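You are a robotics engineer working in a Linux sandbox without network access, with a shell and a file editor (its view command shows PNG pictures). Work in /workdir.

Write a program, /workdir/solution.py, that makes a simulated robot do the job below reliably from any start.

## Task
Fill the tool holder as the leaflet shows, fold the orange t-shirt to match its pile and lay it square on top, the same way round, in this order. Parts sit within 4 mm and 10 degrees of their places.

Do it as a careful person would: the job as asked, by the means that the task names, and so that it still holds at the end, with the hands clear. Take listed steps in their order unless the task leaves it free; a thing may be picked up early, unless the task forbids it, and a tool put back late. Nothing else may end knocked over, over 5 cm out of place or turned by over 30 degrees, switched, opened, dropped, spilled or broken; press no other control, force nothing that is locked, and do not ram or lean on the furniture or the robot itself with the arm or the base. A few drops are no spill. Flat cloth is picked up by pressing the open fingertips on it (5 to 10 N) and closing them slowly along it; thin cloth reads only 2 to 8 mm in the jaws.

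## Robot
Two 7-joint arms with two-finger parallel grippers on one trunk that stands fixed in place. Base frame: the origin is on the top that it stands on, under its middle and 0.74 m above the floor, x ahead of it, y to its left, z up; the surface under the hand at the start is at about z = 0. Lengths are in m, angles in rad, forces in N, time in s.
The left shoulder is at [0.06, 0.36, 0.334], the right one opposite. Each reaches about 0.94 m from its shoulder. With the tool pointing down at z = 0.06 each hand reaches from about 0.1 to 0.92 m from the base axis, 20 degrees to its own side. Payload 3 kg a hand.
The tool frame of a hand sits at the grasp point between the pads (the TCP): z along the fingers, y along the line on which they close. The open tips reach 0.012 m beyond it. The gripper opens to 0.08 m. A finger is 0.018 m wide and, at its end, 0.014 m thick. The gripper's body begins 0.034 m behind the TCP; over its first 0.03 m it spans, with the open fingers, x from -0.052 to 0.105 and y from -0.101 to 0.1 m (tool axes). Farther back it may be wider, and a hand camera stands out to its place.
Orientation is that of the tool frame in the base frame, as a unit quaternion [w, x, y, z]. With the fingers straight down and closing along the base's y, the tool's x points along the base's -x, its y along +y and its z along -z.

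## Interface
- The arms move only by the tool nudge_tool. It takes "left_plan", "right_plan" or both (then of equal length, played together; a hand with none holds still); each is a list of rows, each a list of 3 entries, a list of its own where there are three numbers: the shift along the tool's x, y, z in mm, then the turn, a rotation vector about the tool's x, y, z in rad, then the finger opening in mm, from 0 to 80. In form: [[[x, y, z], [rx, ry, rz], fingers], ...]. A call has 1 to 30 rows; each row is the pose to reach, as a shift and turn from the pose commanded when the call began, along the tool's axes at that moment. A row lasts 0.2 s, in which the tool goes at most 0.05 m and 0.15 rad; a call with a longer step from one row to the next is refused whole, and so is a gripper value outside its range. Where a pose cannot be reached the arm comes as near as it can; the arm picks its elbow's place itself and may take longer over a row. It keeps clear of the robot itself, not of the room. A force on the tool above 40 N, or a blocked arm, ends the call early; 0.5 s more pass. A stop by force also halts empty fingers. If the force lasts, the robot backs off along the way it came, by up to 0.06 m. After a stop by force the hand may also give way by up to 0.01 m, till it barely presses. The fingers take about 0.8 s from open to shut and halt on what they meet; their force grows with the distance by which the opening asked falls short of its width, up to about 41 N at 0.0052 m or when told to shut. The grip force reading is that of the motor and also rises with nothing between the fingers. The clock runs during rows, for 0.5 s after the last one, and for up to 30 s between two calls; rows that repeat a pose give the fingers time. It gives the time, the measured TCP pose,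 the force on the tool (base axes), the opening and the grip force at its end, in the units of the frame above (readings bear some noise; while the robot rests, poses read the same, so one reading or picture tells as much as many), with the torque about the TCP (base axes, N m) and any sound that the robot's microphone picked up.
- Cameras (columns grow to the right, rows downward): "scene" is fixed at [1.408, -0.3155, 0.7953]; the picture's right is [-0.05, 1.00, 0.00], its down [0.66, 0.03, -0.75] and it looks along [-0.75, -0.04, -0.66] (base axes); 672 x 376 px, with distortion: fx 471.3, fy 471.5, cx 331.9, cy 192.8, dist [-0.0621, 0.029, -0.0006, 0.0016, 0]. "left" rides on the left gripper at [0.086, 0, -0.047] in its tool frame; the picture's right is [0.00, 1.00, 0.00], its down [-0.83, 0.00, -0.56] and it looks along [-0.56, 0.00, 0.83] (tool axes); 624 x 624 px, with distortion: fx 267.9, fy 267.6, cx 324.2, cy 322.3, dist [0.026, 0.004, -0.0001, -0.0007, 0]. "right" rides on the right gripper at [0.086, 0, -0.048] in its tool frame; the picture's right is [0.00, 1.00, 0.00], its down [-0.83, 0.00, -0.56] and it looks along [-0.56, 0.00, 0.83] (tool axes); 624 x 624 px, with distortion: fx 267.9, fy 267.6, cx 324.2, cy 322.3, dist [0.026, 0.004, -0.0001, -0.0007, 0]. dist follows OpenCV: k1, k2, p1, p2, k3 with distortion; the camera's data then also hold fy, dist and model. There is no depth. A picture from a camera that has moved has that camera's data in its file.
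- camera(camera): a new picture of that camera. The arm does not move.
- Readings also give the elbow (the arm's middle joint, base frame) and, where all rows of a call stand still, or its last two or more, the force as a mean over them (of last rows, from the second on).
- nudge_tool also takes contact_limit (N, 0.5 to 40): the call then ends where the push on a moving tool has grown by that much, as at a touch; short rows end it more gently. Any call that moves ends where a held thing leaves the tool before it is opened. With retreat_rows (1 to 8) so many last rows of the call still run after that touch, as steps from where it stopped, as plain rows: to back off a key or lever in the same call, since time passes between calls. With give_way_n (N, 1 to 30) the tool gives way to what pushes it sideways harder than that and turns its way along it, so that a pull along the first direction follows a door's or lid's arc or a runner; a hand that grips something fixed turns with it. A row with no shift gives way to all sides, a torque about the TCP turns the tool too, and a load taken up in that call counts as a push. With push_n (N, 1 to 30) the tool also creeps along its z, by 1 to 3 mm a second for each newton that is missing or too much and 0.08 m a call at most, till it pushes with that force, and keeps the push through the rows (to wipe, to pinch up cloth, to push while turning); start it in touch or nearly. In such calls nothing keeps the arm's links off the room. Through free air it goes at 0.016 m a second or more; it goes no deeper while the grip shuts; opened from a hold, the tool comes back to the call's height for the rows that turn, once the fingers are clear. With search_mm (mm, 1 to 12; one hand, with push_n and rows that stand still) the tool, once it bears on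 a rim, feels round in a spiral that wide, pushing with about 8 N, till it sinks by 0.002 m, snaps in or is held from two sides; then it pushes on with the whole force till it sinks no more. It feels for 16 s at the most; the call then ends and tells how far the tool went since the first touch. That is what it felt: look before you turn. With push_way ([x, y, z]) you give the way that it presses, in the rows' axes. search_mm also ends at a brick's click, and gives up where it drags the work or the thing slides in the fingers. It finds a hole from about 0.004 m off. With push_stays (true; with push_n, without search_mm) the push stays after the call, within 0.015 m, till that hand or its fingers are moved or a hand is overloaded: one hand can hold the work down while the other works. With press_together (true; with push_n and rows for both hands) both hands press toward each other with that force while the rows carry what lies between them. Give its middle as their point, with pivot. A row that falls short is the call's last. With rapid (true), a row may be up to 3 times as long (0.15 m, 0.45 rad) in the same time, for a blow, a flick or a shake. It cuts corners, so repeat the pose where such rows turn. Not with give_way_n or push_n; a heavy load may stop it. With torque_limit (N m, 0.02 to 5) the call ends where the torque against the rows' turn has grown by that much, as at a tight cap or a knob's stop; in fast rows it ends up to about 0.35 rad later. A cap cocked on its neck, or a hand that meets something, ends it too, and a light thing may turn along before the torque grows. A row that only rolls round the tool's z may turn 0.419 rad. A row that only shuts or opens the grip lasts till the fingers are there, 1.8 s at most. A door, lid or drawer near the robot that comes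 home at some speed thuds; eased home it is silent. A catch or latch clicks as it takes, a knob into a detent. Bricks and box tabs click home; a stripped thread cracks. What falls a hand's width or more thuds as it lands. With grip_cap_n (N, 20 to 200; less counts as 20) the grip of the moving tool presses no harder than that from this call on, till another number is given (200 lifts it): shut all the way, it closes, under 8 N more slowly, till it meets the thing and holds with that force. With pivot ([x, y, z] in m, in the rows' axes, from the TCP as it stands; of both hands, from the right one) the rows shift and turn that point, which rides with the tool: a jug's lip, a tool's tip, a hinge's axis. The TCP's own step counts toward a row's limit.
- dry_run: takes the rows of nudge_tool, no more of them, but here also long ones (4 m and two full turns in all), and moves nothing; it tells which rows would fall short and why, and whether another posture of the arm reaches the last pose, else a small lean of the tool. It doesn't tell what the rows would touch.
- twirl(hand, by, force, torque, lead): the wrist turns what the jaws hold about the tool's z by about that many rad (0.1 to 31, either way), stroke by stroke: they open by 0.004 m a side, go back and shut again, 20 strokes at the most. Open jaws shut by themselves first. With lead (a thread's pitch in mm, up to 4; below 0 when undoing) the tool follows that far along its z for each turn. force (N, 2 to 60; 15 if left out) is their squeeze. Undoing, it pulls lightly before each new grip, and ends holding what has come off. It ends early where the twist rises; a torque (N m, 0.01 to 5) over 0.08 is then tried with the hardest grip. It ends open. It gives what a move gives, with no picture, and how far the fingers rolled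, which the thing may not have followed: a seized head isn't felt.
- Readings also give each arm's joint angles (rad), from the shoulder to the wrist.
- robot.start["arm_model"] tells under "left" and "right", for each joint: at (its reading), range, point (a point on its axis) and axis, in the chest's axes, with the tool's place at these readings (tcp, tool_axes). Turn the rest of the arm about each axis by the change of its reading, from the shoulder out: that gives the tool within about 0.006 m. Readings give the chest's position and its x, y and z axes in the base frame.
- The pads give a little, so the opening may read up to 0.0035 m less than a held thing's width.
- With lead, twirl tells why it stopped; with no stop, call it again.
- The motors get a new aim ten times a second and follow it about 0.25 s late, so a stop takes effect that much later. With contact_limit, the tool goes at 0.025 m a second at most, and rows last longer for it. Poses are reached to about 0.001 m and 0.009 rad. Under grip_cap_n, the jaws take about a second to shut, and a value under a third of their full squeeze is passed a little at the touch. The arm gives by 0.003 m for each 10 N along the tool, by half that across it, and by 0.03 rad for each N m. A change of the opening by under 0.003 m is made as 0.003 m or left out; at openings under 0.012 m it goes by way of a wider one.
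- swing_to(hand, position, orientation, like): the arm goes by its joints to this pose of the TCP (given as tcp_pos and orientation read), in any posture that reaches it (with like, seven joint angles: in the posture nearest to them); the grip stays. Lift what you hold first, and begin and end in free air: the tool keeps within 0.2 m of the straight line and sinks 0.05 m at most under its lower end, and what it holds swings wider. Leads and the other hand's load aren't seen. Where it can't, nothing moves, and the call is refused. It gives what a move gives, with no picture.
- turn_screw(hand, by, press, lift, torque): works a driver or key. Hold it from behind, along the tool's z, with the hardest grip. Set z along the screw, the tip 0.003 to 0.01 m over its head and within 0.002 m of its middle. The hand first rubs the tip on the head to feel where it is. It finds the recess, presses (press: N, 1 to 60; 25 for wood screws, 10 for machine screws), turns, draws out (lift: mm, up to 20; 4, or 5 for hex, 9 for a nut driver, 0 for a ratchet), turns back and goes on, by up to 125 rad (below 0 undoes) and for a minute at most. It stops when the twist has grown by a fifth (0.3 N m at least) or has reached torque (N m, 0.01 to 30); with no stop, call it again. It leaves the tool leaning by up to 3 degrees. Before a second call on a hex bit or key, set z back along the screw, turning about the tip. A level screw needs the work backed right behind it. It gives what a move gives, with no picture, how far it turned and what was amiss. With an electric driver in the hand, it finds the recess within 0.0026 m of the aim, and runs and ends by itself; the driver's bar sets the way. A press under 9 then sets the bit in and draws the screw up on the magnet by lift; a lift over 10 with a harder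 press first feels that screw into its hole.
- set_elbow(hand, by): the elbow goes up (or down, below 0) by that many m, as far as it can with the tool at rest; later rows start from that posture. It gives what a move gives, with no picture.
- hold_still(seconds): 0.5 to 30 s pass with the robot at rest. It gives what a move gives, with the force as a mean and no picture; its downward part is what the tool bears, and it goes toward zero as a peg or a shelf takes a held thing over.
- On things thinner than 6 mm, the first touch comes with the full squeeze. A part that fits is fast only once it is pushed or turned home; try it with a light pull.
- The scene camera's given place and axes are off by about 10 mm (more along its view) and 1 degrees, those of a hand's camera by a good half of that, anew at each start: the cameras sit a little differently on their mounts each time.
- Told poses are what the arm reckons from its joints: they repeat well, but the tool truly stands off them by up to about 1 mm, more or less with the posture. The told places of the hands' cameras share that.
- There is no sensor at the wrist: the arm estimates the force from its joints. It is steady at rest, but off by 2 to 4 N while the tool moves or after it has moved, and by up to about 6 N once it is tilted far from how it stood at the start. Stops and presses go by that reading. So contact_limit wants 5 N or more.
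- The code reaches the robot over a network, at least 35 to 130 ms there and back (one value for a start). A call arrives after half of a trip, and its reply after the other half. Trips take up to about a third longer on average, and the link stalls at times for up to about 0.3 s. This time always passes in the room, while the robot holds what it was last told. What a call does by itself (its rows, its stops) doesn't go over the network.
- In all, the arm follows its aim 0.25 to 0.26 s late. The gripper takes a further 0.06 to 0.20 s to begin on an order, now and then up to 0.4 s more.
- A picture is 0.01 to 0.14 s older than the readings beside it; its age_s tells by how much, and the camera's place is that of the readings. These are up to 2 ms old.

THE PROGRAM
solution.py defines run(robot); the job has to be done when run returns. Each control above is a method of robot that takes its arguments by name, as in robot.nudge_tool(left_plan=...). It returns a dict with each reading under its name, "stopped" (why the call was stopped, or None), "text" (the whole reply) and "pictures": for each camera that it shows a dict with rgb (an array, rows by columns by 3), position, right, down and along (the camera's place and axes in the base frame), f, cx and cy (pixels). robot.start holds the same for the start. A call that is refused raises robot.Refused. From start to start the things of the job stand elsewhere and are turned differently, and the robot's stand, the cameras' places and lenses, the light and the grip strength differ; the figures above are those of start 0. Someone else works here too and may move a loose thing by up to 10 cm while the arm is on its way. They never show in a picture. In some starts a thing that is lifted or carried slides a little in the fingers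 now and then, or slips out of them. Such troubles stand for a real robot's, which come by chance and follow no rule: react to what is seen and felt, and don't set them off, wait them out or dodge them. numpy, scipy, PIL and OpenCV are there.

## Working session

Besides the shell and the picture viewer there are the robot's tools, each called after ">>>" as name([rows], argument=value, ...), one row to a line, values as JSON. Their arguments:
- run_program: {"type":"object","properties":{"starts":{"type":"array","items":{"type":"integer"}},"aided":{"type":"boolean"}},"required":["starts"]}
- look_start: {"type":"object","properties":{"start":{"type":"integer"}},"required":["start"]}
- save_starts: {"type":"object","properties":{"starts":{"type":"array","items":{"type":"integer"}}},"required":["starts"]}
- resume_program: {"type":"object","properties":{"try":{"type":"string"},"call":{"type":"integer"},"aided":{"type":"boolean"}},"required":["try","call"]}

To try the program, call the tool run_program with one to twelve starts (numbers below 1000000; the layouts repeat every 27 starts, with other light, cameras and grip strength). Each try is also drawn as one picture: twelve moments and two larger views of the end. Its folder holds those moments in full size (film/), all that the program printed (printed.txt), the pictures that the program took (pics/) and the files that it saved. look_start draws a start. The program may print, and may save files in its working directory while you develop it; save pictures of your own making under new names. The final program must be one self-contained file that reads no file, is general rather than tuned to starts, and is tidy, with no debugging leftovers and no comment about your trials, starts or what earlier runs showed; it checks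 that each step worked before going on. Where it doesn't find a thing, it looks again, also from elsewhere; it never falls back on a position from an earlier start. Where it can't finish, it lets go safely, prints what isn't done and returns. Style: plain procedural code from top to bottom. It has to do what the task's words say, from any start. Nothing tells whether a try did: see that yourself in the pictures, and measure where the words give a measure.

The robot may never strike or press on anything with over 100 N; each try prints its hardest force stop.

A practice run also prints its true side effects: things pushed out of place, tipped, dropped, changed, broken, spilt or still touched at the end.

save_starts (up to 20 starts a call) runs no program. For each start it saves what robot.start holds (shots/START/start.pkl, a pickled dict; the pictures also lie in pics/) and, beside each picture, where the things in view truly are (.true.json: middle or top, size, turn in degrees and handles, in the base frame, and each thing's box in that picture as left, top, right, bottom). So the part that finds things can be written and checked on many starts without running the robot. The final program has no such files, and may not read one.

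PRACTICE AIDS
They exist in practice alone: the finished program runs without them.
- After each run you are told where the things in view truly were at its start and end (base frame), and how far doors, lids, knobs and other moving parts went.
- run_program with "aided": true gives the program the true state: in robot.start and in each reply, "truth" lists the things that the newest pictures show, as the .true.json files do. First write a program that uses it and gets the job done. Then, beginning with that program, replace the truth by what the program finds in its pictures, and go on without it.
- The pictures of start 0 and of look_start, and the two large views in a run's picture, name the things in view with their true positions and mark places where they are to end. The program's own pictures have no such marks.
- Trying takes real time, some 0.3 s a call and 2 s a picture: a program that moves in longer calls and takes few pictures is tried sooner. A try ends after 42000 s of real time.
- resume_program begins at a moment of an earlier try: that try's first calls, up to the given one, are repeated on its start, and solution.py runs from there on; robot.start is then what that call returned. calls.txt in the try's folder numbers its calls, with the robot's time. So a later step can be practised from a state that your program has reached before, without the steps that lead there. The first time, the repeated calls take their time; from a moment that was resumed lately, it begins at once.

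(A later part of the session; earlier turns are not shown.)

View /workdir/runs/099_start146/film.png

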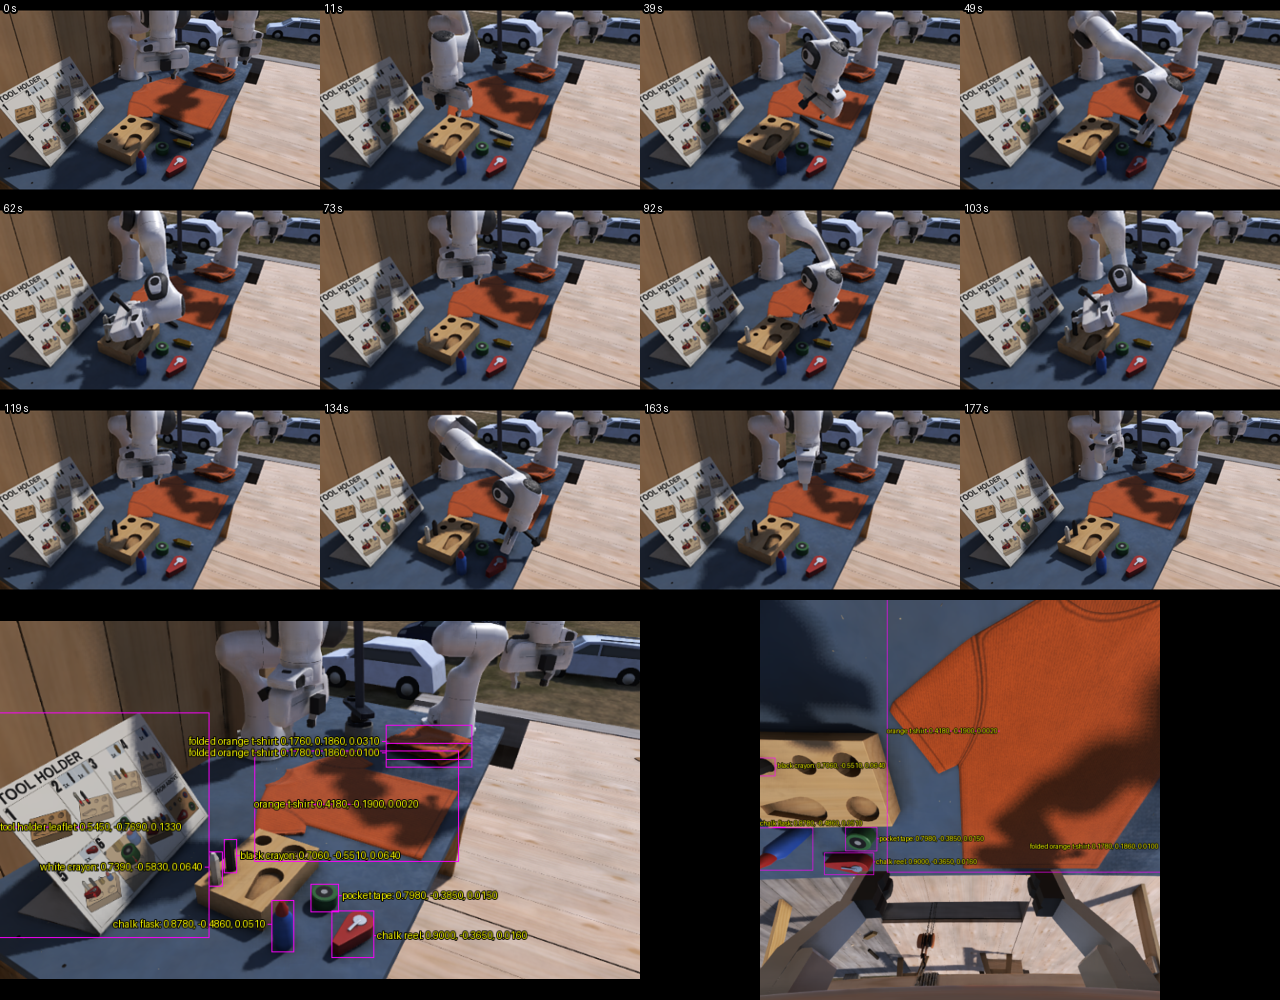

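View /workdir/tmp/o.png

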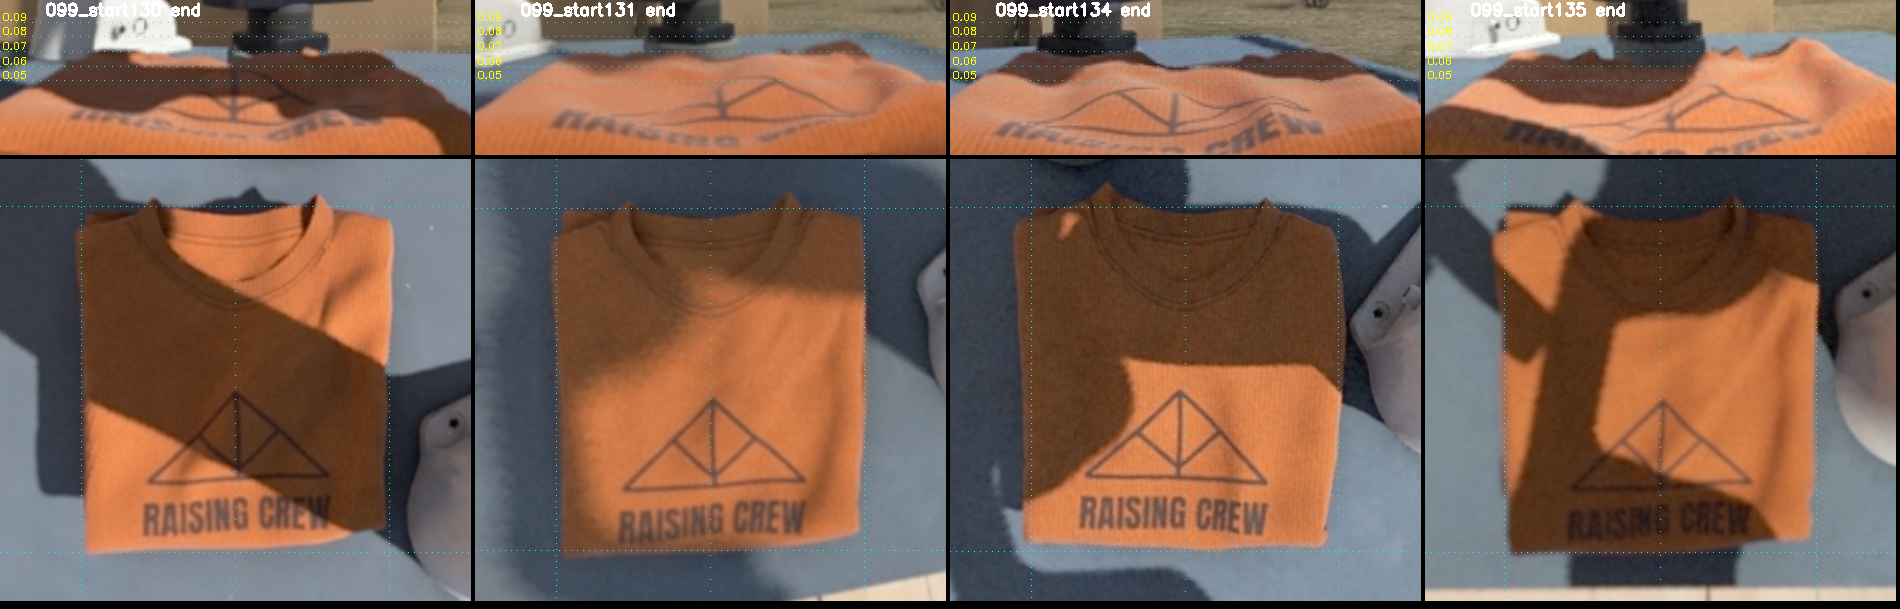

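```bash
cd /workdir/tmp; python3 side.py 099_start136 099_start139 099_start141 099_start144; cp o.png o1.png; python3 side.py 099_start150 099_start152 099_start153; cp o.png o2.png; cd ..; for r in 139 150 153; do echo == $r; grep -B3 -A3 -E "left the tool" runs/099_start$r/log.txt | cut -c1-190; done
```

```text
== 139
55 92.5 seat_tool:934>try_seating:914>pick_up:782>settle:754>move:211 | r [0.7106, -0.2106, 0.0155] F[0.6, -1.5, -1.4] w0.0307
56 93.5 seat_tool:934>try_seating:914>pick_up:783>set_fingers:215 | r [0.7106, -0.2105, 0.0154] F[0.6, -1.4, -1.3] w0.0183
57 94.6 seat_tool:934>try_seating:914>pick_up:785>move:211 | r [0.7115, -0.2109, 0.0454] F[1.5, -1.6, -2.3] w0.0
      STOP stopped in row 2 (right hand): the held thing left the tool; the commanded pose is now the measured one
58 95.7 seat_tool:934>try_seating:914>pick_up:787>let_go:766>set_fingers:215 | r [0.7115, -0.2108, 0.0453] F[1.6, -1.4, -2.5] w0.0041
59 96.7 seat_tool:934>try_seating:914>pick_up:787>let_go:767>set_fingers:215 | r [0.7115, -0.2109, 0.0453] F[1.6, -1.6, -2.5] w0.03
60 97.8 seat_tool:934>try_seating:914>pick_up:787>let_go:768>rise:220>move:211 | r [0.7107, -0.2109, 0.1155] F[1.4, -0.6, -2.3] w0.03
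== 150
192 287.1 seat_tool:934>try_seating:914>pick_up:783>set_fingers:215 | r [0.6873, -0.2563, 0.028] F[-1.0, 0.9, 1.6] w0.0512
193 288.3 seat_tool:934>try_seating:914>pick_up:785>move:211 | r [0.6867, -0.2572, 0.0592] F[-1.4, 0.4, -1.5] w0.0512
194 289.6 seat_tool:934>try_seating:917>insert:825>carry:795>travel:259>rise:220>move:211 | r [0.6862, -0.2571, 0.1251] F[0.2, 0.8, -0.5] w0.0
      STOP stopped in row 3 (right hand): the held thing left the tool; the commanded pose is now the measured one
195 290.6 seat_tool:934>try_seating:920>let_go:766>set_fingers:215 | r [0.6863, -0.2571, 0.125] F[0.3, 0.9, -0.5] w0.0041
196 292.0 seat_tool:934>try_seating:920>let_go:767>set_fingers:215 | r [0.6863, -0.2571, 0.125] F[0.2, 0.7, -0.5] w0.069
197 293.1 seat_tool:934>try_seating:920>let_go:768>rise:220>move:211 | r [0.6858, -0.2566, 0.1952] F[-2.2, -0.3, -1.0] w0.069
== 153
78 131.6 seat_tool:934>try_seating:914>pick_up:783>set_fingers:215 | r [0.7826, -0.3296, 0.0159] F[0.7, 1.8, 4.5] w0.0284
79 132.6 seat_tool:934>try_seating:914>pick_up:785>move:211 | r [0.7819, -0.3296, 0.0452] F[0.9, 2.5, -3.5] w0.0284
80 134.7 seat_tool:934>try_seating:917>insert:825>carry:795>travel:259>rise:220>move:211 | r [0.781, -0.3293, 0.2091] F[-0.5, 1.5, -1.0] w0.0
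      STOP stopped in row 6 (right hand): the held thing left the tool; the commanded pose is now the measured one
      text ['heard: thud']
81 135.7 seat_tool:934>try_seating:920>let_go:766>set_fingers:215 | r [0.7811, -0.3292, 0.2092] F[-0.3, 1.7, -0.9] w0.004
82 136.8 seat_tool:934>try_seating:920>let_go:767>set_fingers:215 | r [0.7811, -0.3292, 0.2092] F[-0.5, 1.7, -1.0] w0.0409
--
187 292.5 seat_tool:934>try_seating:914>pick_up:782>settle:754>move:211 | r [0.8817, -0.301, 0.0294] F[0.6, 1.2, 2.5] w0.069
188 294.0 seat_tool:934>try_seating:914>pick_up:783>set_fingers:215 | r [0.8814, -0.3007, 0.0296] F[0.6, 1.5, 2.5] w0.0515
189 295.3 seat_tool:934>try_seating:914>pick_up:785>move:211 | r [0.8809, -0.3007, 0.0588] F[-1.4, 1.2, 2.4] w0.0304
      STOP stopped in row 2 (right hand): the held thing left the tool; the commanded pose is now the measured one
190 296.5 seat_tool:934>try_seating:914>pick_up:787>let_go:766>set_fingers:215 | r [0.881, -0.3007, 0.0586] F[-1.5, 1.2, 2.3] w0.0353
191 297.5 seat_tool:934>try_seating:914>pick_up:787>let_go:767>set_fingers:215 | r [0.881, -0.3008, 0.0586] F[-1.4, 1.3, 2.1] w0.0693
192 298.7 seat_tool:934>try_seating:914>pick_up:787>let_go:768>rise:220>move:211 | r [0.8803, -0.3007, 0.1283] F[0.2, 1.4, -0.4] w0.0693
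```

View /workdir/tmp/o1.png

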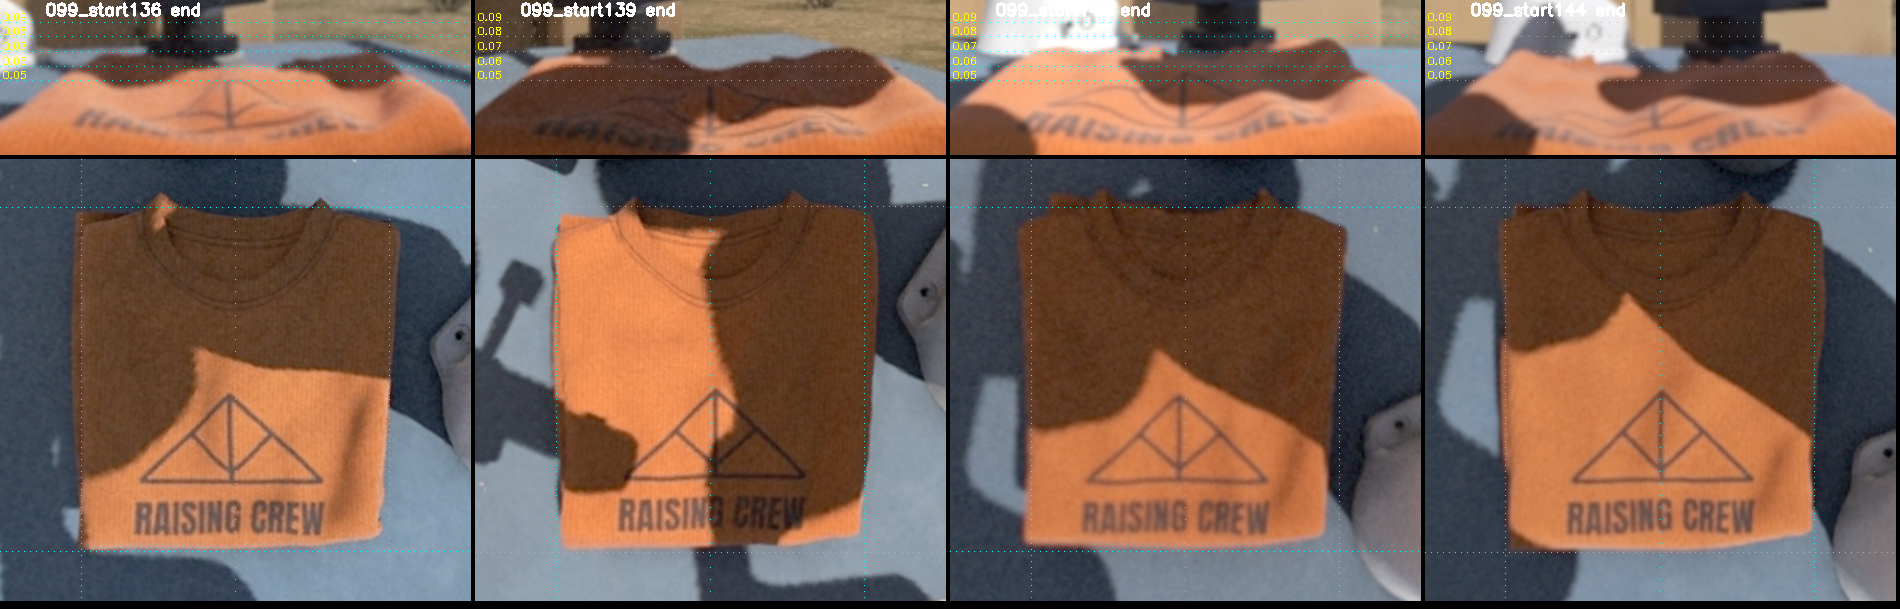

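View /workdir/tmp/o2.png

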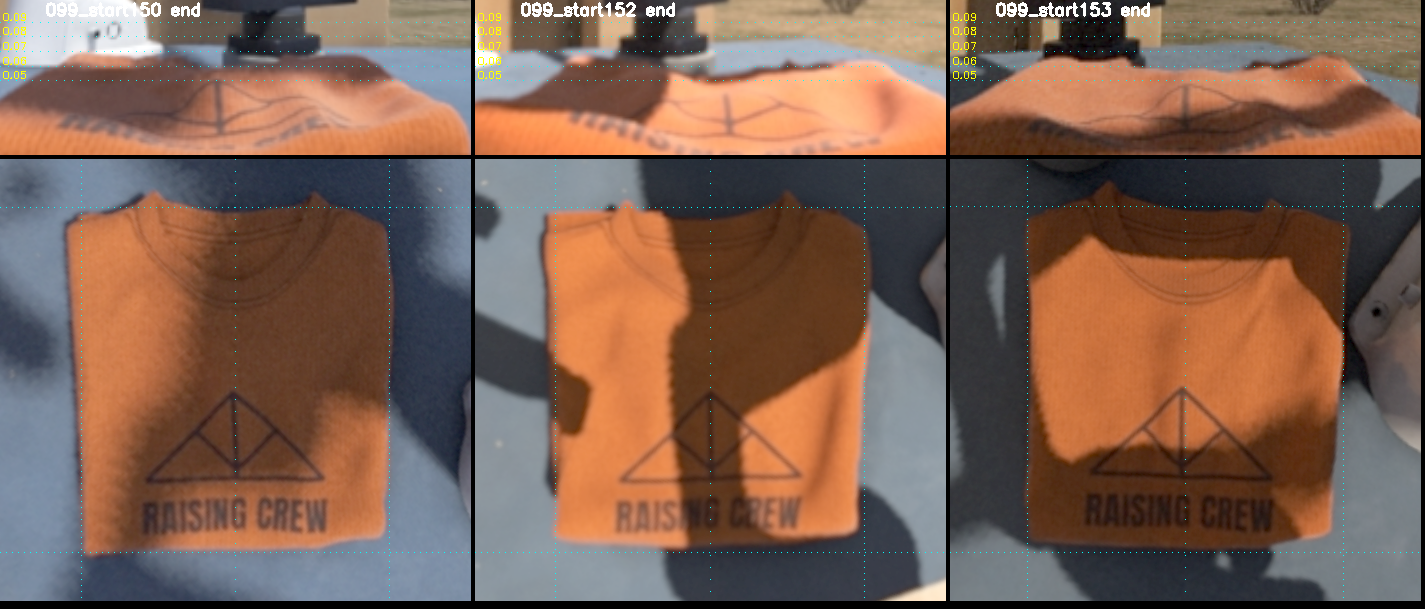

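```bash
cd /workdir; cat src/[a-z]_*.py > solution.py; python3 tmp/lint.py; cp solution.py tmp/final_100.py; cat src/b_camera.py src/c_find.py
```

```text
unused globals {'run'}
148 7


# ---------------------------------------------------------------- the hand camera

def mounted(picture, mount):
    """The picture with its camera's place and axes set right by a small shift and turn on the mount."""
    axes = np.array([picture['right'], picture['down'], picture['along']])
    return dict(picture, place=picture['position'] + mount[:3] @ axes, axes=cv2.Rodrigues(mount[3:6])[0] @ axes)


def project(picture, points):
    local = (points - picture['place']) @ picture['axes'].T
    x, y = np.moveaxis(local[..., :2] / np.maximum(local[..., 2:], 1e-3), -1, 0)
    k1, k2, p1, p2, k3 = picture['dist']
    r = np.minimum(x * x + y * y, 4)
    bend = 1 + r * (k1 + r * (k2 + r * k3))
    return np.stack([(x * bend + 2 * p1 * x * y + p2 * (r + 2 * x * x)) * picture['f'] + picture['cx'],
                     (y * bend + 2 * p2 * x * y + p1 * (r + 2 * y * y)) * picture['fy'] + picture['cy']], -1)


def sample(image, pixels):
    return cv2.remap(image, np.atleast_2d(pixels).astype(np.float32).reshape(len(pixels), -1, 2), None, cv2.INTER_LINEAR)


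def tones(rgb):
    """Warmth, greenness and lightness of each pixel; shade changes the first two little."""
    red, green, blue = np.log(cv2.GaussianBlur(rgb.astype(np.float32), (0, 0), 0.7) + 4).transpose(2, 0, 1)
    return np.dstack([red - blue, green - (red + blue) / 2, (red + green + blue) / 3])


def bench_tone(picture):
    """The tone of the blue bench where it is lit."""
    pixels = tones(picture['rgb'])[picture['free'] > 0]
    pixels = pixels[(pixels[:, 0] < -0.1) & (abs(pixels[:, 1]) < 0.12)]
    return np.median(pixels[pixels[:, 2] > np.percentile(pixels[:, 2], 97) - 0.35], 0)


def free_pixels(picture, place, axes, width):
    """1 where the hand itself does not hide the view."""
    hidden = np.zeros(picture['rgb'].shape[:2], np.uint8)
    for box in hand_boxes(width * 1000)[:6]:
        pixels = project(picture, box_corners(box) @ axes.T + place)
        cv2.fillConvexPoly(hidden, cv2.convexHull(pixels.astype(np.int32)), 1)
    hidden[530:] = 1
    return 1 - cv2.dilate(hidden, np.ones((11, 11)), borderValue=1).astype(np.float32)


def photo(robot):
    time.sleep(0.3)
    picture = mounted(robot.camera(camera='right')['pictures']['right'], KNOWN['mount'])
    picture['free'] = free_pixels(picture, *pose('right'), NOW['right_width'])
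    return picture


def edge_map(picture, blur):
    """Where edges run, faint or strong, as vectors of a length near 1 at twice the angle of the edges' normals."""
    image = np.log(cv2.GaussianBlur(picture['rgb'].astype(np.float32), (0, 0), blur) + 12)
    image = 2 * image - image.mean(2, keepdims=True)
    slopes = (cv2.Sobel(image, -1, 1, 0) + 1j * cv2.Sobel(image, -1, 0, 1)) * blur / 7
    power = (abs(slopes) ** 2).sum(2)
    doubled = (slopes ** 2).sum(2) / (0.4 * power + 1.2 * cv2.GaussianBlur(power, (0, 0), 2.2 * blur) + 0.001) * picture['free']
    return np.dstack([doubled.real, doubled.imag]).astype(np.float32)


def colours(picture):
    """How surely each pixel has each of the colours that matter, from 0 to 1, and where edges run."""
    warm, green, light = (tones(picture['rgb']) - KNOWN['bench']).astype(np.float32).transpose(2, 0, 1)
    shade = np.minimum(light, 0)
    return {'grey': ramp(warm - 0.12 * shade, 0.14, 0.3) * ramp(warm, 0.75, 0.58) * ramp(abs(green), 0.14, 0.08),
            'red': ramp(-green - 0.1 * warm, 0.04, 0.14) * ramp(warm, 0.1, 0.4),
            'brass': ramp(green - 0.06 * warm, 0.04, 0.12) * ramp(warm, 0.5, 0.9),
            'blue': ramp(warm - 0.1 * shade, -0.28, -0.52),
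            'green': ramp(green, 0.06, 0.18) * ramp(warm, 0.8, 0.55),
            'lit': ramp(light, -1.9, -1.1), 'light': light, 'edges': edge_map(picture, max(0.9, 0.2 / picture['place'][2]))}


def cover(row_sums, pixels):
    """The sum of a map, given by its running sums along the rows, over the hull of some pixels, and the hull's area."""
    hull = cv2.convexHull(pixels.astype(np.float32))[:, 0]
    hull = np.roll(hull, -hull[:, 1].argmin(), 0)
    k = hull[:, 1].argmax()
    pitch = (hull[k, 1] - hull[0, 1]) / 60
    y = hull[0, 1] + pitch * (np.arange(60) + 0.5)
    x = np.array([np.interp(y, side[:, 1], side[:, 0]) for side in (hull[:k + 1], np.vstack([hull[k:], hull[:1]])[::-1])])
    sums = map_coordinates(row_sums, [np.array([y, y]), np.clip(x - 0.5, 0, row_sums.shape[1] - 1)], order=1)
    return (sums[0] - sums[1]).sum() * pitch, max((x[0] - x[1]).sum() * pitch, 1)


def edges_near(picture, points, tangents, reach):
    """For each point of an outline the pixel of the nearest sharp edge, the edge's normal and whether there is one."""
    pixels = project(picture, points)
    along = project(picture, points + 1e-3 * tangents) - pixels
    along /= np.linalg.norm(along, axis=1, keepdims=True) + 1e-9
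    normals = np.c_[along[:, 1], -along[:, 0]]
    steps = np.arange(-reach - 2, reach + 2.1, 0.5)
    image = picture['rgb'].astype(np.float32)
    profile = sum(sample(image, (pixels + k * along)[:, None] + steps[:, None] * normals[:, None]) for k in (-1, 0, 1)) / 3
    slope = np.linalg.norm(gaussian_filter1d(profile, 1.5, axis=1, order=1), axis=2)
    peaks = (slope >= np.roll(slope, 1, 1)) & (slope > np.roll(slope, -1, 1)) & (abs(steps) <= reach)
    score = peaks * slope / (np.linalg.norm(gaussian_filter1d(profile, 6, axis=1), axis=2) + 25) * (1 - (steps / reach) ** 2 / 2)
    rows, best = np.arange(len(points)), np.clip(score.argmax(1), 1, len(steps) - 2)
    before, peak, after = (slope[rows, best + k] for k in (-1, 0, 1))
    offsets = steps[best] + 0.25 * (before - after) / np.minimum(before - 2 * peak + after, -1e-6)
    return pixels + offsets[:, None] * normals, normals, (score[rows, best] > 0.02) & (sample(picture['free'], pixels)[:, 0] > 0.9)


# ---------------------------------------------------------------- finding the holder

# The holder's frame has x from the row of holes toward the pockets and y from the crayons toward the flask.
BLOCK = np.array([0.0775, 0.110, 0.050])  # half width, half length, height
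# Each tool in the leaflet's order: the middle of its hole, the hole's radius and the height of its floor.
SEATS = {'white crayon': (-0.0425, -0.0851, 0.0101, 0.008), 'black crayon': (-0.0425, -0.0381, 0.0101, 0.008),
         'plumb bob': (-0.0425, 0.015, 0.0147, 0.004), 'chalk flask': (-0.0425, 0.075, 0.0186, 0.008),
         'chalk reel': (0.0375, -0.0203, 0.027, 0.037), 'pocket tape': (0.0375, 0.070, 0.0266, 0.037)}
LOOKOUTS = [(0.68, -0.42, 0), (0.62, -0.2, 0), (0.72, -0.5, 135), (0.7, -0.3, 135), (0.5, -0.35, 45)]  # x, y, yaw


def on_holder(points, holder=None):
    x, y, yaw = KNOWN['holder'] if holder is None else holder
    return np.asarray(points) @ turn(UP, np.degrees(yaw)).T + [x, y, 0]


def holder_outline():
    """Points on the rims of the block and its holes, and the rims' directions there."""
    corners = np.array([[-1, -1, 1], [1, -1, 1], [1, 1, 1], [-1, 1, 1]]) * BLOCK
    curves = [np.linspace(corners[k - 1], corners[k], 26)[1:-1] for k in range(4)]
    for name, (x, y, radius, _) in SEATS.items():
        rim = ring(radius, BLOCK[2]) + [x, y, 0]
        if name == 'chalk reel':
            curves += [np.linspace((x + side * 0.0257, y - 0.0084, BLOCK[2]), (x + side * 0.009, y - 0.0727, BLOCK[2]), 10)[1:-1]
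                       for side in (-1, 1)]
            rim = rim[:11]
        curves.append(rim)
    tangents = np.vstack([np.gradient(curve, axis=0, edge_order=2) for curve in curves])
    return np.vstack(curves), tangents / np.linalg.norm(tangents, axis=1, keepdims=True)


def spot_holder(picture, middle, span, yaws):
    """The best match of a wooden block with a row of dark holes, as (score, (x, y, yaw))."""
    count = int(span / 0.002) + 75
    offsets = grid(*[np.arange(-count, count + 1) * 0.002] * 2)
    pixels = project(picture, at_height(offsets + middle[:2], BLOCK[2]))
    warm, _, light = sample(tones(picture['rgb']), pixels).transpose(2, 0, 1)
    free = sample(picture['free'], pixels)
    wood = np.clip(warm / 0.3, -1, 1) * free
    dark = np.clip((cv2.GaussianBlur(light, (0, 0), 7) - cv2.GaussianBlur(light, (0, 0), 1.5)) / 0.35, -1, 1) * free
    matches = []
    for yaw in yaws:
        local = offsets[count - 75:count + 76, count - 75:count + 76] @ turn(UP, np.degrees(yaw))[:2, :2]
        outside = (abs(local) - BLOCK[:2]).max(2)
        rim = 1.0 * (abs(outside + 0.0075) < 0.0075) - (abs(outside - 0.0125) < 0.0075)
        holes = [np.linalg.norm(local - [x, y], axis=2) < 0.7 * radius for x, y, radius, _ in list(SEATS.values())[:4]]
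        score = cv2.filter2D(wood, -1, rim / abs(rim).sum()) + cv2.filter2D(dark, -1, sum(k / k.sum() for k in holes) / 4)
        score = score[75:-75, 75:-75]
        matches.append((score.max(), np.r_[offsets[75:-75, 75:-75].reshape(-1, 2)[score.argmax()] + middle[:2], yaw]))
    return max(matches, key=lambda match: match[0])


def calibrate(pictures, holder):
    """Fits the camera's mount and the holder's pose to the holder's rims; also gives the share of them that fit."""
    play_in_mount = np.array([0.006, 0.006, 0.01, 0.01, 0.01, 0.01])
    seen = [project(picture, at_height(spot_holder(picture, holder, 0.04, holder[2] + np.radians([-4, -2, 0, 2, 4]))[1], BLOCK[2]))
            for picture in pictures]

    def middle_misses(x):
        return np.concatenate([project(mounted(picture, x), at_height(x[6:], BLOCK[2])) - pixel
                               for picture, pixel in zip(pictures, seen)] + [3 * x[:6] / play_in_mount])

    def rim_misses(x):
        return np.concatenate([((project(mounted(picture, x), on_holder(points, x[6:])) - pixels) * normals).sum(1)[good]
                               for picture, (pixels, normals, good) in zip(pictures, edges)] + [0.3 * x[:6] / play_in_mount])

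    points, tangents = holder_outline()
    x = np.r_[least_squares(middle_misses, np.r_[np.zeros(6), holder[:2]], x_scale=0.01).x, holder[2]]
    for reach in (12, 9, 6, 4, 3, 2):
        edges = [edges_near(mounted(picture, x), on_holder(points, x[6:]), on_holder(tangents, (0, 0, x[8])), reach)
                 for picture in pictures]
        fit = least_squares(rim_misses, x, loss='cauchy', f_scale=max(0.4, reach / 6), x_scale=0.01)
        x = fit.x
    return x[:6], x[6:], np.sum(abs(fit.fun) < 0.7) / len(pictures) / len(points)


def camera_post():
    foot = [ring(0.046, z, 12) + [0.006, -0.002, 0] for z in (0, 0.03, 0.06, 0.09)]
    return np.vstack(foot + [ring(0.02, z, 8) + [0.004 - 0.225 * z, 0, 0] for z in np.arange(0.1, 0.8, 0.025)])


def obstacles(without=None):
    """Points on all that the hands must keep off: the camera post, the holder, the leaflet, the pile and the tools."""
    clouds = [camera_post()]
    if 'holder' in KNOWN:
        top = at_height(grid(np.linspace(-1, 1, 17), np.linspace(-1, 1, 23)).reshape(-1, 2), 1.0) * BLOCK
        y, z = grid(np.arange(-0.35, 0.24, 0.02), np.arange(0, 0.28, 0.02)).reshape(-1, 2).T
        clouds += [on_holder(top), on_holder(np.c_[-0.115 - 0.6 * z, y, z])]
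    if 'pile' in KNOWN:
        clouds += [at_height(KNOWN['pile'][0] + ring(radius, 0), 0.045) for radius in (0.04, 0.08, 0.12)]
    return np.vstack(clouds + [tool_points(name) @ axes.T + foot for name, (foot, axes) in PLACES.items() if name != without])


def find_holder(robot):
    """Finds the holder and, from several views of it, how the camera sits on the hand."""
    for x, y, yaw in LOOKOUTS:
        travel(robot, 'right', np.array([x, y, 0.25]), down(yaw), obstacles())
        pictures = [photo(robot)]
        score, holder = spot_holder(pictures[0], np.array([x, y]), 0.25, np.radians(np.arange(0, 360, 5)))
        if score < 0.6:
            continue
        KNOWN['holder'] = holder
        for side in (-90, 0, 90):
            travel(robot, 'right', at_height(holder, 0.16), down(np.degrees(holder[2]) + side), obstacles())
            pictures.append(photo(robot))
        mount, holder, share = calibrate(pictures, holder)
        if share > 0.5:
            KNOWN.update(mount=mount, holder=holder, bench=bench_tone(pictures[0]))
            return
    raise RuntimeError('the holder was not found')


# ---------------------------------------------------------------- finding the tools

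def lathed(corners, *profile):
    return np.array([ring(radius, z, corners) for radius, z in profile])


# Each tool as it stands in the holder: convex parts, given as stacks of rings, by their colours.
# The reel's x points to its round end.
CRAYON = lathed(6, (0.0101, 0), (0.0101, 0.096), (0.003, 0.112))
TEARDROP = np.vstack([np.roll(ring(0.026, 0, 24), 7, 0)[:15], [[-0.072, 0.008, 0], [-0.072, -0.008, 0]]])
PARTS = {'white crayon': {'grey': CRAYON}, 'black crayon': {'grey': CRAYON},
         'plumb bob': {'brass': lathed(6, (0.001, 0), (0.0146, 0.022), (0.0146, 0.0745), (0.009, 0.08)),
                       'grey': lathed(12, (0.0064, 0.08), (0.0064, 0.089))},
         'chalk flask': {'blue': lathed(20, (0.018, 0), (0.018, 0.0665), (0.0116, 0.077)),
                         'red': lathed(20, (0.0115, 0.077), (0.0115, 0.081), (0.003, 0.102))},
         'chalk reel': {'red': np.array([TEARDROP, TEARDROP + [0, 0, 0.0275]]), 'grey': lathed(20, (0.012, 0.0275), (0.012, 0.029))},
         'pocket tape': {'green': lathed(24, (0.026, 0), (0.026, 0.028)), 'grey': lathed(20, (0.0168, 0.0285), (0.0168, 0.03))}}
RODS = ('white crayon', 'black crayon', 'plumb bob')
FLAT = ('chalk reel', 'pocket tape')


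def body(name):
    return next(iter(PARTS[name].values())).reshape(-1, 3)


def tool_points(name):
    """Points spread over a tool's surface, in its own frame."""
    clouds = []
    for part in PARTS[name].values():
        rings = np.concatenate([part, part[-1:] * [0, 0, 1]])
        clouds += [np.linspace(a, b, 2 + int(abs(a - b).max() / 0.01)).reshape(-1, 3) for a, b in zip(rings, rings[1:])]
    cloud = np.vstack(clouds)
    return cloud[np.unique(np.round(cloud / 0.005), axis=0, return_index=True)[1]]


def is_lying(axes):
    return abs(axes[2, 2]) < 0.7


def resting(name, x, lying, z):
    """The pose of a tool that stands or lies at the height z with its middle and yaw given by x."""
    axes = turn(UP, np.degrees(x[2]))
    if lying:
        axes = axes @ np.array([[0, 0, 1], [0, -1, 0], [1, 0, 0]])
    middle = axes @ (body(name).min(0) + body(name).max(0)) / 2
    return np.array([x[0] - middle[0], x[1] - middle[1], z - 0.85 ** (name in RODS) * (body(name) @ axes[2]).min()]), axes


def evidence(name, picture, hues):
    """For each part of a tool, the row sums of a map: 1 where its colour shows, -1 where it plainly does not."""
    maps = {}
    for colour in PARTS[name]:
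        others = sum(hues[other] for other in PARTS[name] if other != colour) if not maps else 0
        against = np.clip(1 - hues[colour] - others, 0, 1) * (0.15 + 0.85 * hues['lit'])
        maps[colour] = np.cumsum((hues[colour] - against) * picture['free'], 1)
    return maps


def fit_to(name, picture, maps, foot, axes):
    """The evidence inside a tool's outline at this pose, and the outline's area."""
    return np.sum([cover(maps[colour], project(picture, part.reshape(-1, 3) @ axes.T + foot)) for colour, part in PARTS[name].items()], 0)


def best_fit(score, x, steps):
    simplex = np.vstack([x, x + np.diag(steps)])
    return minimize(lambda x: -score(x), x, method='Nelder-Mead', options={'initial_simplex': simplex, 'xatol': 2e-4, 'fatol': 1, 'maxfev': 250}).x


@cache
def wireframe(name):
    """Points along the edges of a tool's parts, the edges' directions and the normals of the faces on their two sides."""
    rows = []
    for part in PARTS[name].values():
        hull = ConvexHull(part.reshape(-1, 3))
        for face, k in np.ndindex(hull.neighbors.shape):
            a, b = hull.points[np.delete(hull.simplices[face], k)]
            normals, length = hull.equations[[face, hull.neighbors[face, k]], :3], np.linalg.norm(b - a)
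            if face < hull.neighbors[face, k] and normals[0] @ normals[1] < 0.999:
                rows += [(a + t * (b - a), (b - a) / length, *normals) for t in np.arange(0.5, 1 + length // 0.003) / (1 + length // 0.003)]
    return np.array(rows).transpose(1, 0, 2)


def edge_fit(name, picture, edges, poses):
    """For each of some nearby poses, how well the tool's outline and creases lie on the picture's edges; 1 is perfect."""
    points, tangents, *normals = wireframe(name)
    foot, axes = poses[len(poses) // 2]
    one, other = ((((picture['place'] - foot) @ axes - points) * normal).sum(1) > 0 for normal in normals)
    shown = (one != other) | (one & ((normals[0] * normals[1]).sum(1) < 0.93))
    points, tangents = points[shown], tangents[shown]
    along = (project(picture, (points + 1e-3 * tangents) @ axes.T + foot) - project(picture, points @ axes.T + foot)) @ [1, 1j]
    found = sample(edges, project(picture, np.array([points @ axes.T + foot for foot, axes in poses])))
    return -((found @ [1, -1j]) @ (along ** 2 / abs(along))).real / abs(along).sum()


def is_pale(picture, hues, foot, axes):
    """Tells a white crayon that lies at this pose from a black one, in sun or shade."""
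    line = foot + np.linspace(0.01, 0.09, 15)[:, None] * axes[:, 2]
    light = [sample(hues['light'], project(picture, line + side * axes[:, 1] + z * UP))[:, 0]
             for side, z in ((-0.006, 0.005), (0, 0.0085), (0.006, 0.005), (-0.022, -0.008), (0.022, -0.008))]
    return np.median(2 * np.median(light[:3], 0) - np.mean(light[3:], 0)) > -0.5


def candidates(name, picture, hues, lying, z):
    """Spots at the height z where a tool's colour gathers."""
    local = at_height(grid(np.arange(-0.2, 0.4, 0.003), np.arange(-0.33, 0.6, 0.003)), z + (0.01 if lying else 0.025))
    spots = on_holder(local)
    top = sample(hues[next(iter(PARTS[name]))] * picture['free'], project(picture, spots))
    blobs = cv2.GaussianBlur(top, (0, 0), 5) - cv2.GaussianBlur(top, (0, 0), 15)
    over_holder = (abs(local[..., :2]) < BLOCK[:2]).all(2)
    peaks = (blobs == cv2.dilate(blobs, np.ones((9, 9)))) & (blobs > 0.04) & (over_holder == (z > 0))
    peaks &= (local[..., 0] > -0.12) | (local[..., 1] > 0.25)
    return spots[peaks][np.argsort(-blobs[peaks])[:12]]


def match_near(name, picture, hues, maps, place_of, leeway):
    """The pose place_of(x), x within the leeway, that fits best by edges and colours, and its likeness; 1 is perfect."""
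    def likeness(x):
        total, area = fit_to(name, picture, maps, *place_of(x))
        return 0.7 * edge_fit(name, picture, hues['edges'], [place_of(x)])[0] + 0.3 * total / area

    near = np.array(list(product(*[np.linspace(-1, 1, count) for count in (17, 11, 7)]))) * leeway
    fits = edge_fit(name, picture, hues['edges'], [place_of(x) for x in near])
    x = best_fit(likeness, max(near[np.argsort(-fits)[:12]], key=likeness), np.array(leeway) / 8)
    return likeness(x), place_of(x)


def matches_at(name, picture, hues, maps, spot, lying, z):
    """The poses near a spot in which a tool shows best, one for each way round, as (likeness, (foot, axes))."""
    def coverage(x):
        return fit_to(name, picture, maps, *resting(name, x, lying, z))[0]

    matches = []
    for yaws in np.linspace(0, 2 * np.pi, 25)[:-1].reshape(2, -1) if lying or name == 'chalk reel' else [[0]]:
        rough = best_fit(coverage, max((np.r_[spot[:2], yaw] for yaw in yaws), key=coverage), [0.008, 0.008, 0.15])
        frame = turn(UP, np.degrees(rough[2]))
        score, place = match_near(name, picture, hues, maps, lambda x: resting(name, rough + frame @ x, lying, z), [0.009, 0.005, 0.06])
        if 'crayon' not in name or is_pale(picture, hues, *place) == (name == 'white crayon'):
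            matches.append((score - 0.1 * (z > 0) - 0.1 * (lying and name not in RODS), place))
    return matches


def spot_tool(name, picture, hues):
    """The pose in which a loose tool shows best in the picture, or None."""
    maps, matches = evidence(name, picture, hues), [(0.6 if 'crayon' in name else 0.3, None)]
    for lying, z in product([True] if name in RODS else [False, True] if name == 'chalk flask' else [False], (0, BLOCK[2])):
        for spot in candidates(name, picture, hues, lying, z):
            matches += matches_at(name, picture, hues, maps, spot, lying, z)
    return max(matches, key=lambda match: match[0])[1]


def spot_tools(picture):
    """Notes where the loose tools are that the picture shows."""
    hues = colours(picture)
    found = {name: spot_tool(name, picture, hues) for name in SEATS if name not in DONE}
    PLACES.update({name: place for name, place in found.items() if place is not None})


def seat_of(name):
    x, y, _, floor = SEATS[name]
    return on_holder([x, y, floor]), turn(UP, np.degrees(KNOWN['holder'][2]) + 90)


def shows_in_seat(name, picture):
    """Tells whether a tool's colours fill its outline where it is to stand out of the holder."""
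    (foot, axes), hues = seat_of(name), colours(picture)
    outline = project(picture, np.maximum(tool_points(name) @ axes.T + foot, [-np.inf, -np.inf, BLOCK[2]]))
    total, area = cover(np.cumsum(np.max([hues[colour] for colour in PARTS[name]], 0) * picture['free'], 1), outline)
    return total / area > 0.33


def look_again(name, picture, foot, axes):
    """A tool's pose from close by, or None where it is not within a few mm of the pose expected."""
    ahead = np.cross(pose('right')[1][:, 1], UP)
    middle = foot + axes @ body(name).mean(0)

    def place_of(x):
        spin = turn(UP, np.degrees(x[2]) * (is_lying(axes) or name == 'chalk reel'))
        return middle + x[0] * ahead + x[1] * np.cross(UP, ahead) + spin @ (foot - middle), spin @ axes

    hues = colours(picture)
    score, place = match_near(name, picture, hues, evidence(name, picture, hues), place_of, [0.012, 0.006, 0.06])
    return place if score > 0.4 and np.linalg.norm(place[0] - foot) < 0.012 else None
```

```bash
cd /workdir; cat src/e_cloth.py src/z_run.py
```

```text
# ---------------------------------------------------------------- finding the shirt and its pile

# A shirt's frame has x from the collar toward the hem or the fold, and y to the left of that.
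PILE_TOP = 0.042
PARKED = np.array([0.4, 0.55, 0.25])  # where the left hand is out of the way and out of sight


def on_level(picture, pixels, z):
    lens = np.array([[picture['f'], 0, picture['cx']], [0, picture['fy'], picture['cy']], [0, 0, 1]])
    rays = cv2.undistortPoints(pixels.astype(float), lens, np.array(picture['dist']))[:, 0] @ picture['axes'][:2] + picture['axes'][2]
    return picture['place'] + rays * (z - picture['place'][2]) / rays[:, 2:]


def area(outline):
    return cv2.contourArea(outline[:, :2].astype(np.float32))


def orange_patches(picture, z):
    """The large orange things, taken to lie at the height z, as (outline, whether it is wholly in view)."""
    warm = tones(picture['rgb'])[..., 0] - KNOWN['bench'][0]
    core = cv2.morphologyEx((warm * picture['free'] > 1.4).astype(np.uint8), cv2.MORPH_OPEN, np.ones((3, 3)))
    contours = cv2.findContours(cv2.dilate(core, np.ones((3, 3))) & (warm > 0.8), cv2.RETR_EXTERNAL, cv2.CHAIN_APPROX_NONE)[0]
    patches = [(on_level(picture, pixels, z), sample(picture['free'], pixels).min() > 0.9) for pixels in contours if len(pixels) > 100]
    return [(outline, whole) for outline, whole in patches if 0.015 < area(outline) < 0.4 and np.linalg.norm(outline.mean(0)) < 0.9]


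def square_frames(outline):
    """The four frames that line up with most of an outline's edges."""
    steps = np.roll(outline, -8, 0) - np.roll(outline, 8, 0)
    yaws = np.arange(0, 90, 0.25)
    yaw = yaws[np.exp(4 * np.cos(4 * np.radians(heading(steps.T) - yaws[:, None]))).sum(1).argmax()]
    return [turn(UP, yaw + 90 * k) for k in range(4)]


def frame_like(outline, axes):
    return min(square_frames(outline), key=lambda frame: angle_between(frame, axes))


def farthest(points, x, y):
    return points[(points[:, :2] @ [x, y]).argmax()]


def bounds(outline, axes):
    """The middle and the size of the box round an outline."""
    low, high = np.percentile(outline @ axes, [1.5, 98.5], axis=0)
    return axes @ (low + high) / 2, (high - low)[:2]


def ink_map(picture, middle, axes, half):
    """The dark lines, of the print and the seams, on a level patch round a point; a pixel is 2 mm."""
    red = np.log(cv2.GaussianBlur(picture['rgb'][..., 0].astype(np.float32), (0, 0), 0.8) + 4)
    spots = middle + at_height(grid(*[np.arange(-count, count + 1) * 0.002 for count in np.round(half / 0.002)]), 0) @ axes.T
    ink = sample(cv2.morphologyEx(red, cv2.MORPH_BLACKHAT, np.ones((7, 7))), project(picture, spots))
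    return cv2.GaussianBlur(np.minimum(ink, 0.4), (0, 0), 1.5), spots


def print_middle(picture, outline):
    """The middle of the dark print on a folded shirt, which lies toward its fold."""
    middle = outline.mean(0)
    spots = (middle + np.linspace(0.1, 0.85, 30)[:, None, None] * (outline - middle))
    red = np.log(cv2.GaussianBlur(picture['rgb'][..., 0].astype(np.float32), (0, 0), 1) + 4)
    ink = sample(cv2.morphologyEx(red, cv2.MORPH_BLACKHAT, np.ones((9, 9))), project(picture, spots))
    return spots[ink > np.percentile(ink, 95)].mean(0)


def park_left(robot):
    if np.linalg.norm(pose('left')[0] - PARKED) > 0.05:
        travel(robot, 'left', PARKED, down(30), obstacles())


def look_down(robot, spot, z, yaw):
    """The outline of the orange thing nearest to a spot, from straight above it; looks again where it is cut off."""
    set_fingers(robot, 'right', 80)
    for height, slant in ((0.45, 0), (0.45, 0), (0.5, 30), (0.5, -30)):
        hand = down(yaw + slant, -17)
        park_left(robot)
        travel(robot, 'right', at_height(spot, height) - hand @ [0.086, 0, -0.048], hand, obstacles())
        picture = photo(robot)
        patches = orange_patches(picture, z)
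        if patches:
            outline, whole = min(patches, key=lambda patch: np.linalg.norm((patch[0].mean(0) - spot)[:2]))
            if whole and np.linalg.norm((outline.mean(0) - spot)[:2]) < 0.05:
                return outline, picture
            spot = outline.mean(0)
    raise RuntimeError('the shirt or its pile was not found')


def hull_of(outline):
    """Evenly spread points on an outline's convex hull."""
    corners = outline[ConvexHull(outline[:, :2]).vertices]
    return np.vstack([np.linspace(a, b, 1 + int(np.linalg.norm(b - a) / 0.0015), endpoint=False)
                      for a, b in zip(corners, np.roll(corners, -1, 0))])


def find_shirts(robot):
    """Notes roughly where the pile lies, and gives the shirt's middle."""
    for x, y, yaw in ((0.5, -0.1, 45), (0.35, 0.0, 0), (0.5, -0.25, 90), (0.3, -0.15, 45)):
        travel(robot, 'right', np.array([x, y, 0.42]), down(yaw, -20), obstacles())
        patches = sorted((outline for outline, _ in orange_patches(photo(robot), 0.02)), key=area)
        if len(patches) > 1:
            KNOWN['pile'] = patches[-2].mean(0), None, None
            return patches[-1].mean(0)
    raise RuntimeError('the shirt and its pile were not found')


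def measure_pile(robot):
    """Notes the pile's middle, frame and size."""
    outline, picture = look_down(robot, KNOWN['pile'][0], PILE_TOP - 0.008, 0)
    outline = hull_of(outline)
    axes = max(square_frames(outline), key=lambda frame: frame[:, 0] @ (print_middle(picture, outline) - outline.mean(0)))
    middle, size = bounds(outline, axes)
    KNOWN['pile'] = at_height(middle, 0), axes, size


def measure_shirt(robot, spot, like, z):
    """The middle of the shirt's collar, its frame and its outline in that frame; like is about the frame expected."""
    outline, KNOWN['picture'] = look_down(robot, spot, z, 45)
    if like is None:
        like = max(square_frames(outline), key=lambda frame: np.sum(outline @ frame[:, 0] > (outline @ frame[:, 0]).max() - 0.015))
    axes = frame_like(outline, like)
    collar = at_height(farthest(outline @ axes, -1, 0.15) + farthest(outline @ axes, -1, -0.15), 0) / 2
    local = outline @ axes - collar
    return axes @ collar, axes, local


def middle_of(shirt):
    origin, axes, outline = shirt
    return at_height(origin + axes @ bounds(outline, np.eye(3))[0], 0)


# ---------------------------------------------------------------- the job

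def clear_hands(robot):
    """Sets down what the hands still hold, opens them and lifts them clear."""
    for hand in HANDS:
        if GRIP[hand] == 0 and NOW[hand + '_width'] > 0.0008:
            place, axes = pose(hand)
            move(robot, hand, at_height(place, min(place[2], lowest_point(axes, 0) + 0.01)), step=0.005, contact_limit=6)
            set_fingers(robot, hand, 1000 * NOW[hand + '_width'] + 15)
    for hand in HANDS:
        rise(robot, hand, 0.2)


def run(robot):
    NOW.update(robot.start)
    GRIP.update(left=80, right=80)
    KNOWN.update(arms=robot.start['arm_model'], mount=np.zeros(6))
    try:
        move(robot, 'left', np.array([0.45, 0.3, 0.3]))
        find_holder(robot)
        for name in SEATS:
            seat_tool(robot, name)
        spot = find_shirts(robot)
        measure_pile(robot)
        shirt = measure_shirt(robot, spot, None, 0.003)
        shirt = fold_side(robot, shirt, 1)
        shirt = fold_side(robot, shirt, -1)
        shirt = draw_from_base(robot, shirt)
        shirt = fold_collar(robot, shirt)
        DONE.append('folding the shirt')
        measure_pile(robot)
        shirt = turn_round(robot, shirt)
        shirt = draw_onto_pile(robot, shirt)
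        check_on_pile(shirt, *smooth_front(robot))
        print('The holder is filled and the shirt lies folded on its pile.')
    except (RuntimeError, robot.Refused) as trouble:
        undone = [step for step in (*SEATS, 'folding the shirt', 'laying it on the pile') if step not in DONE]
        print(f'Stopped: {trouble}. Not done: {", ".join(undone)}.')
        clear_hands(robot)
```

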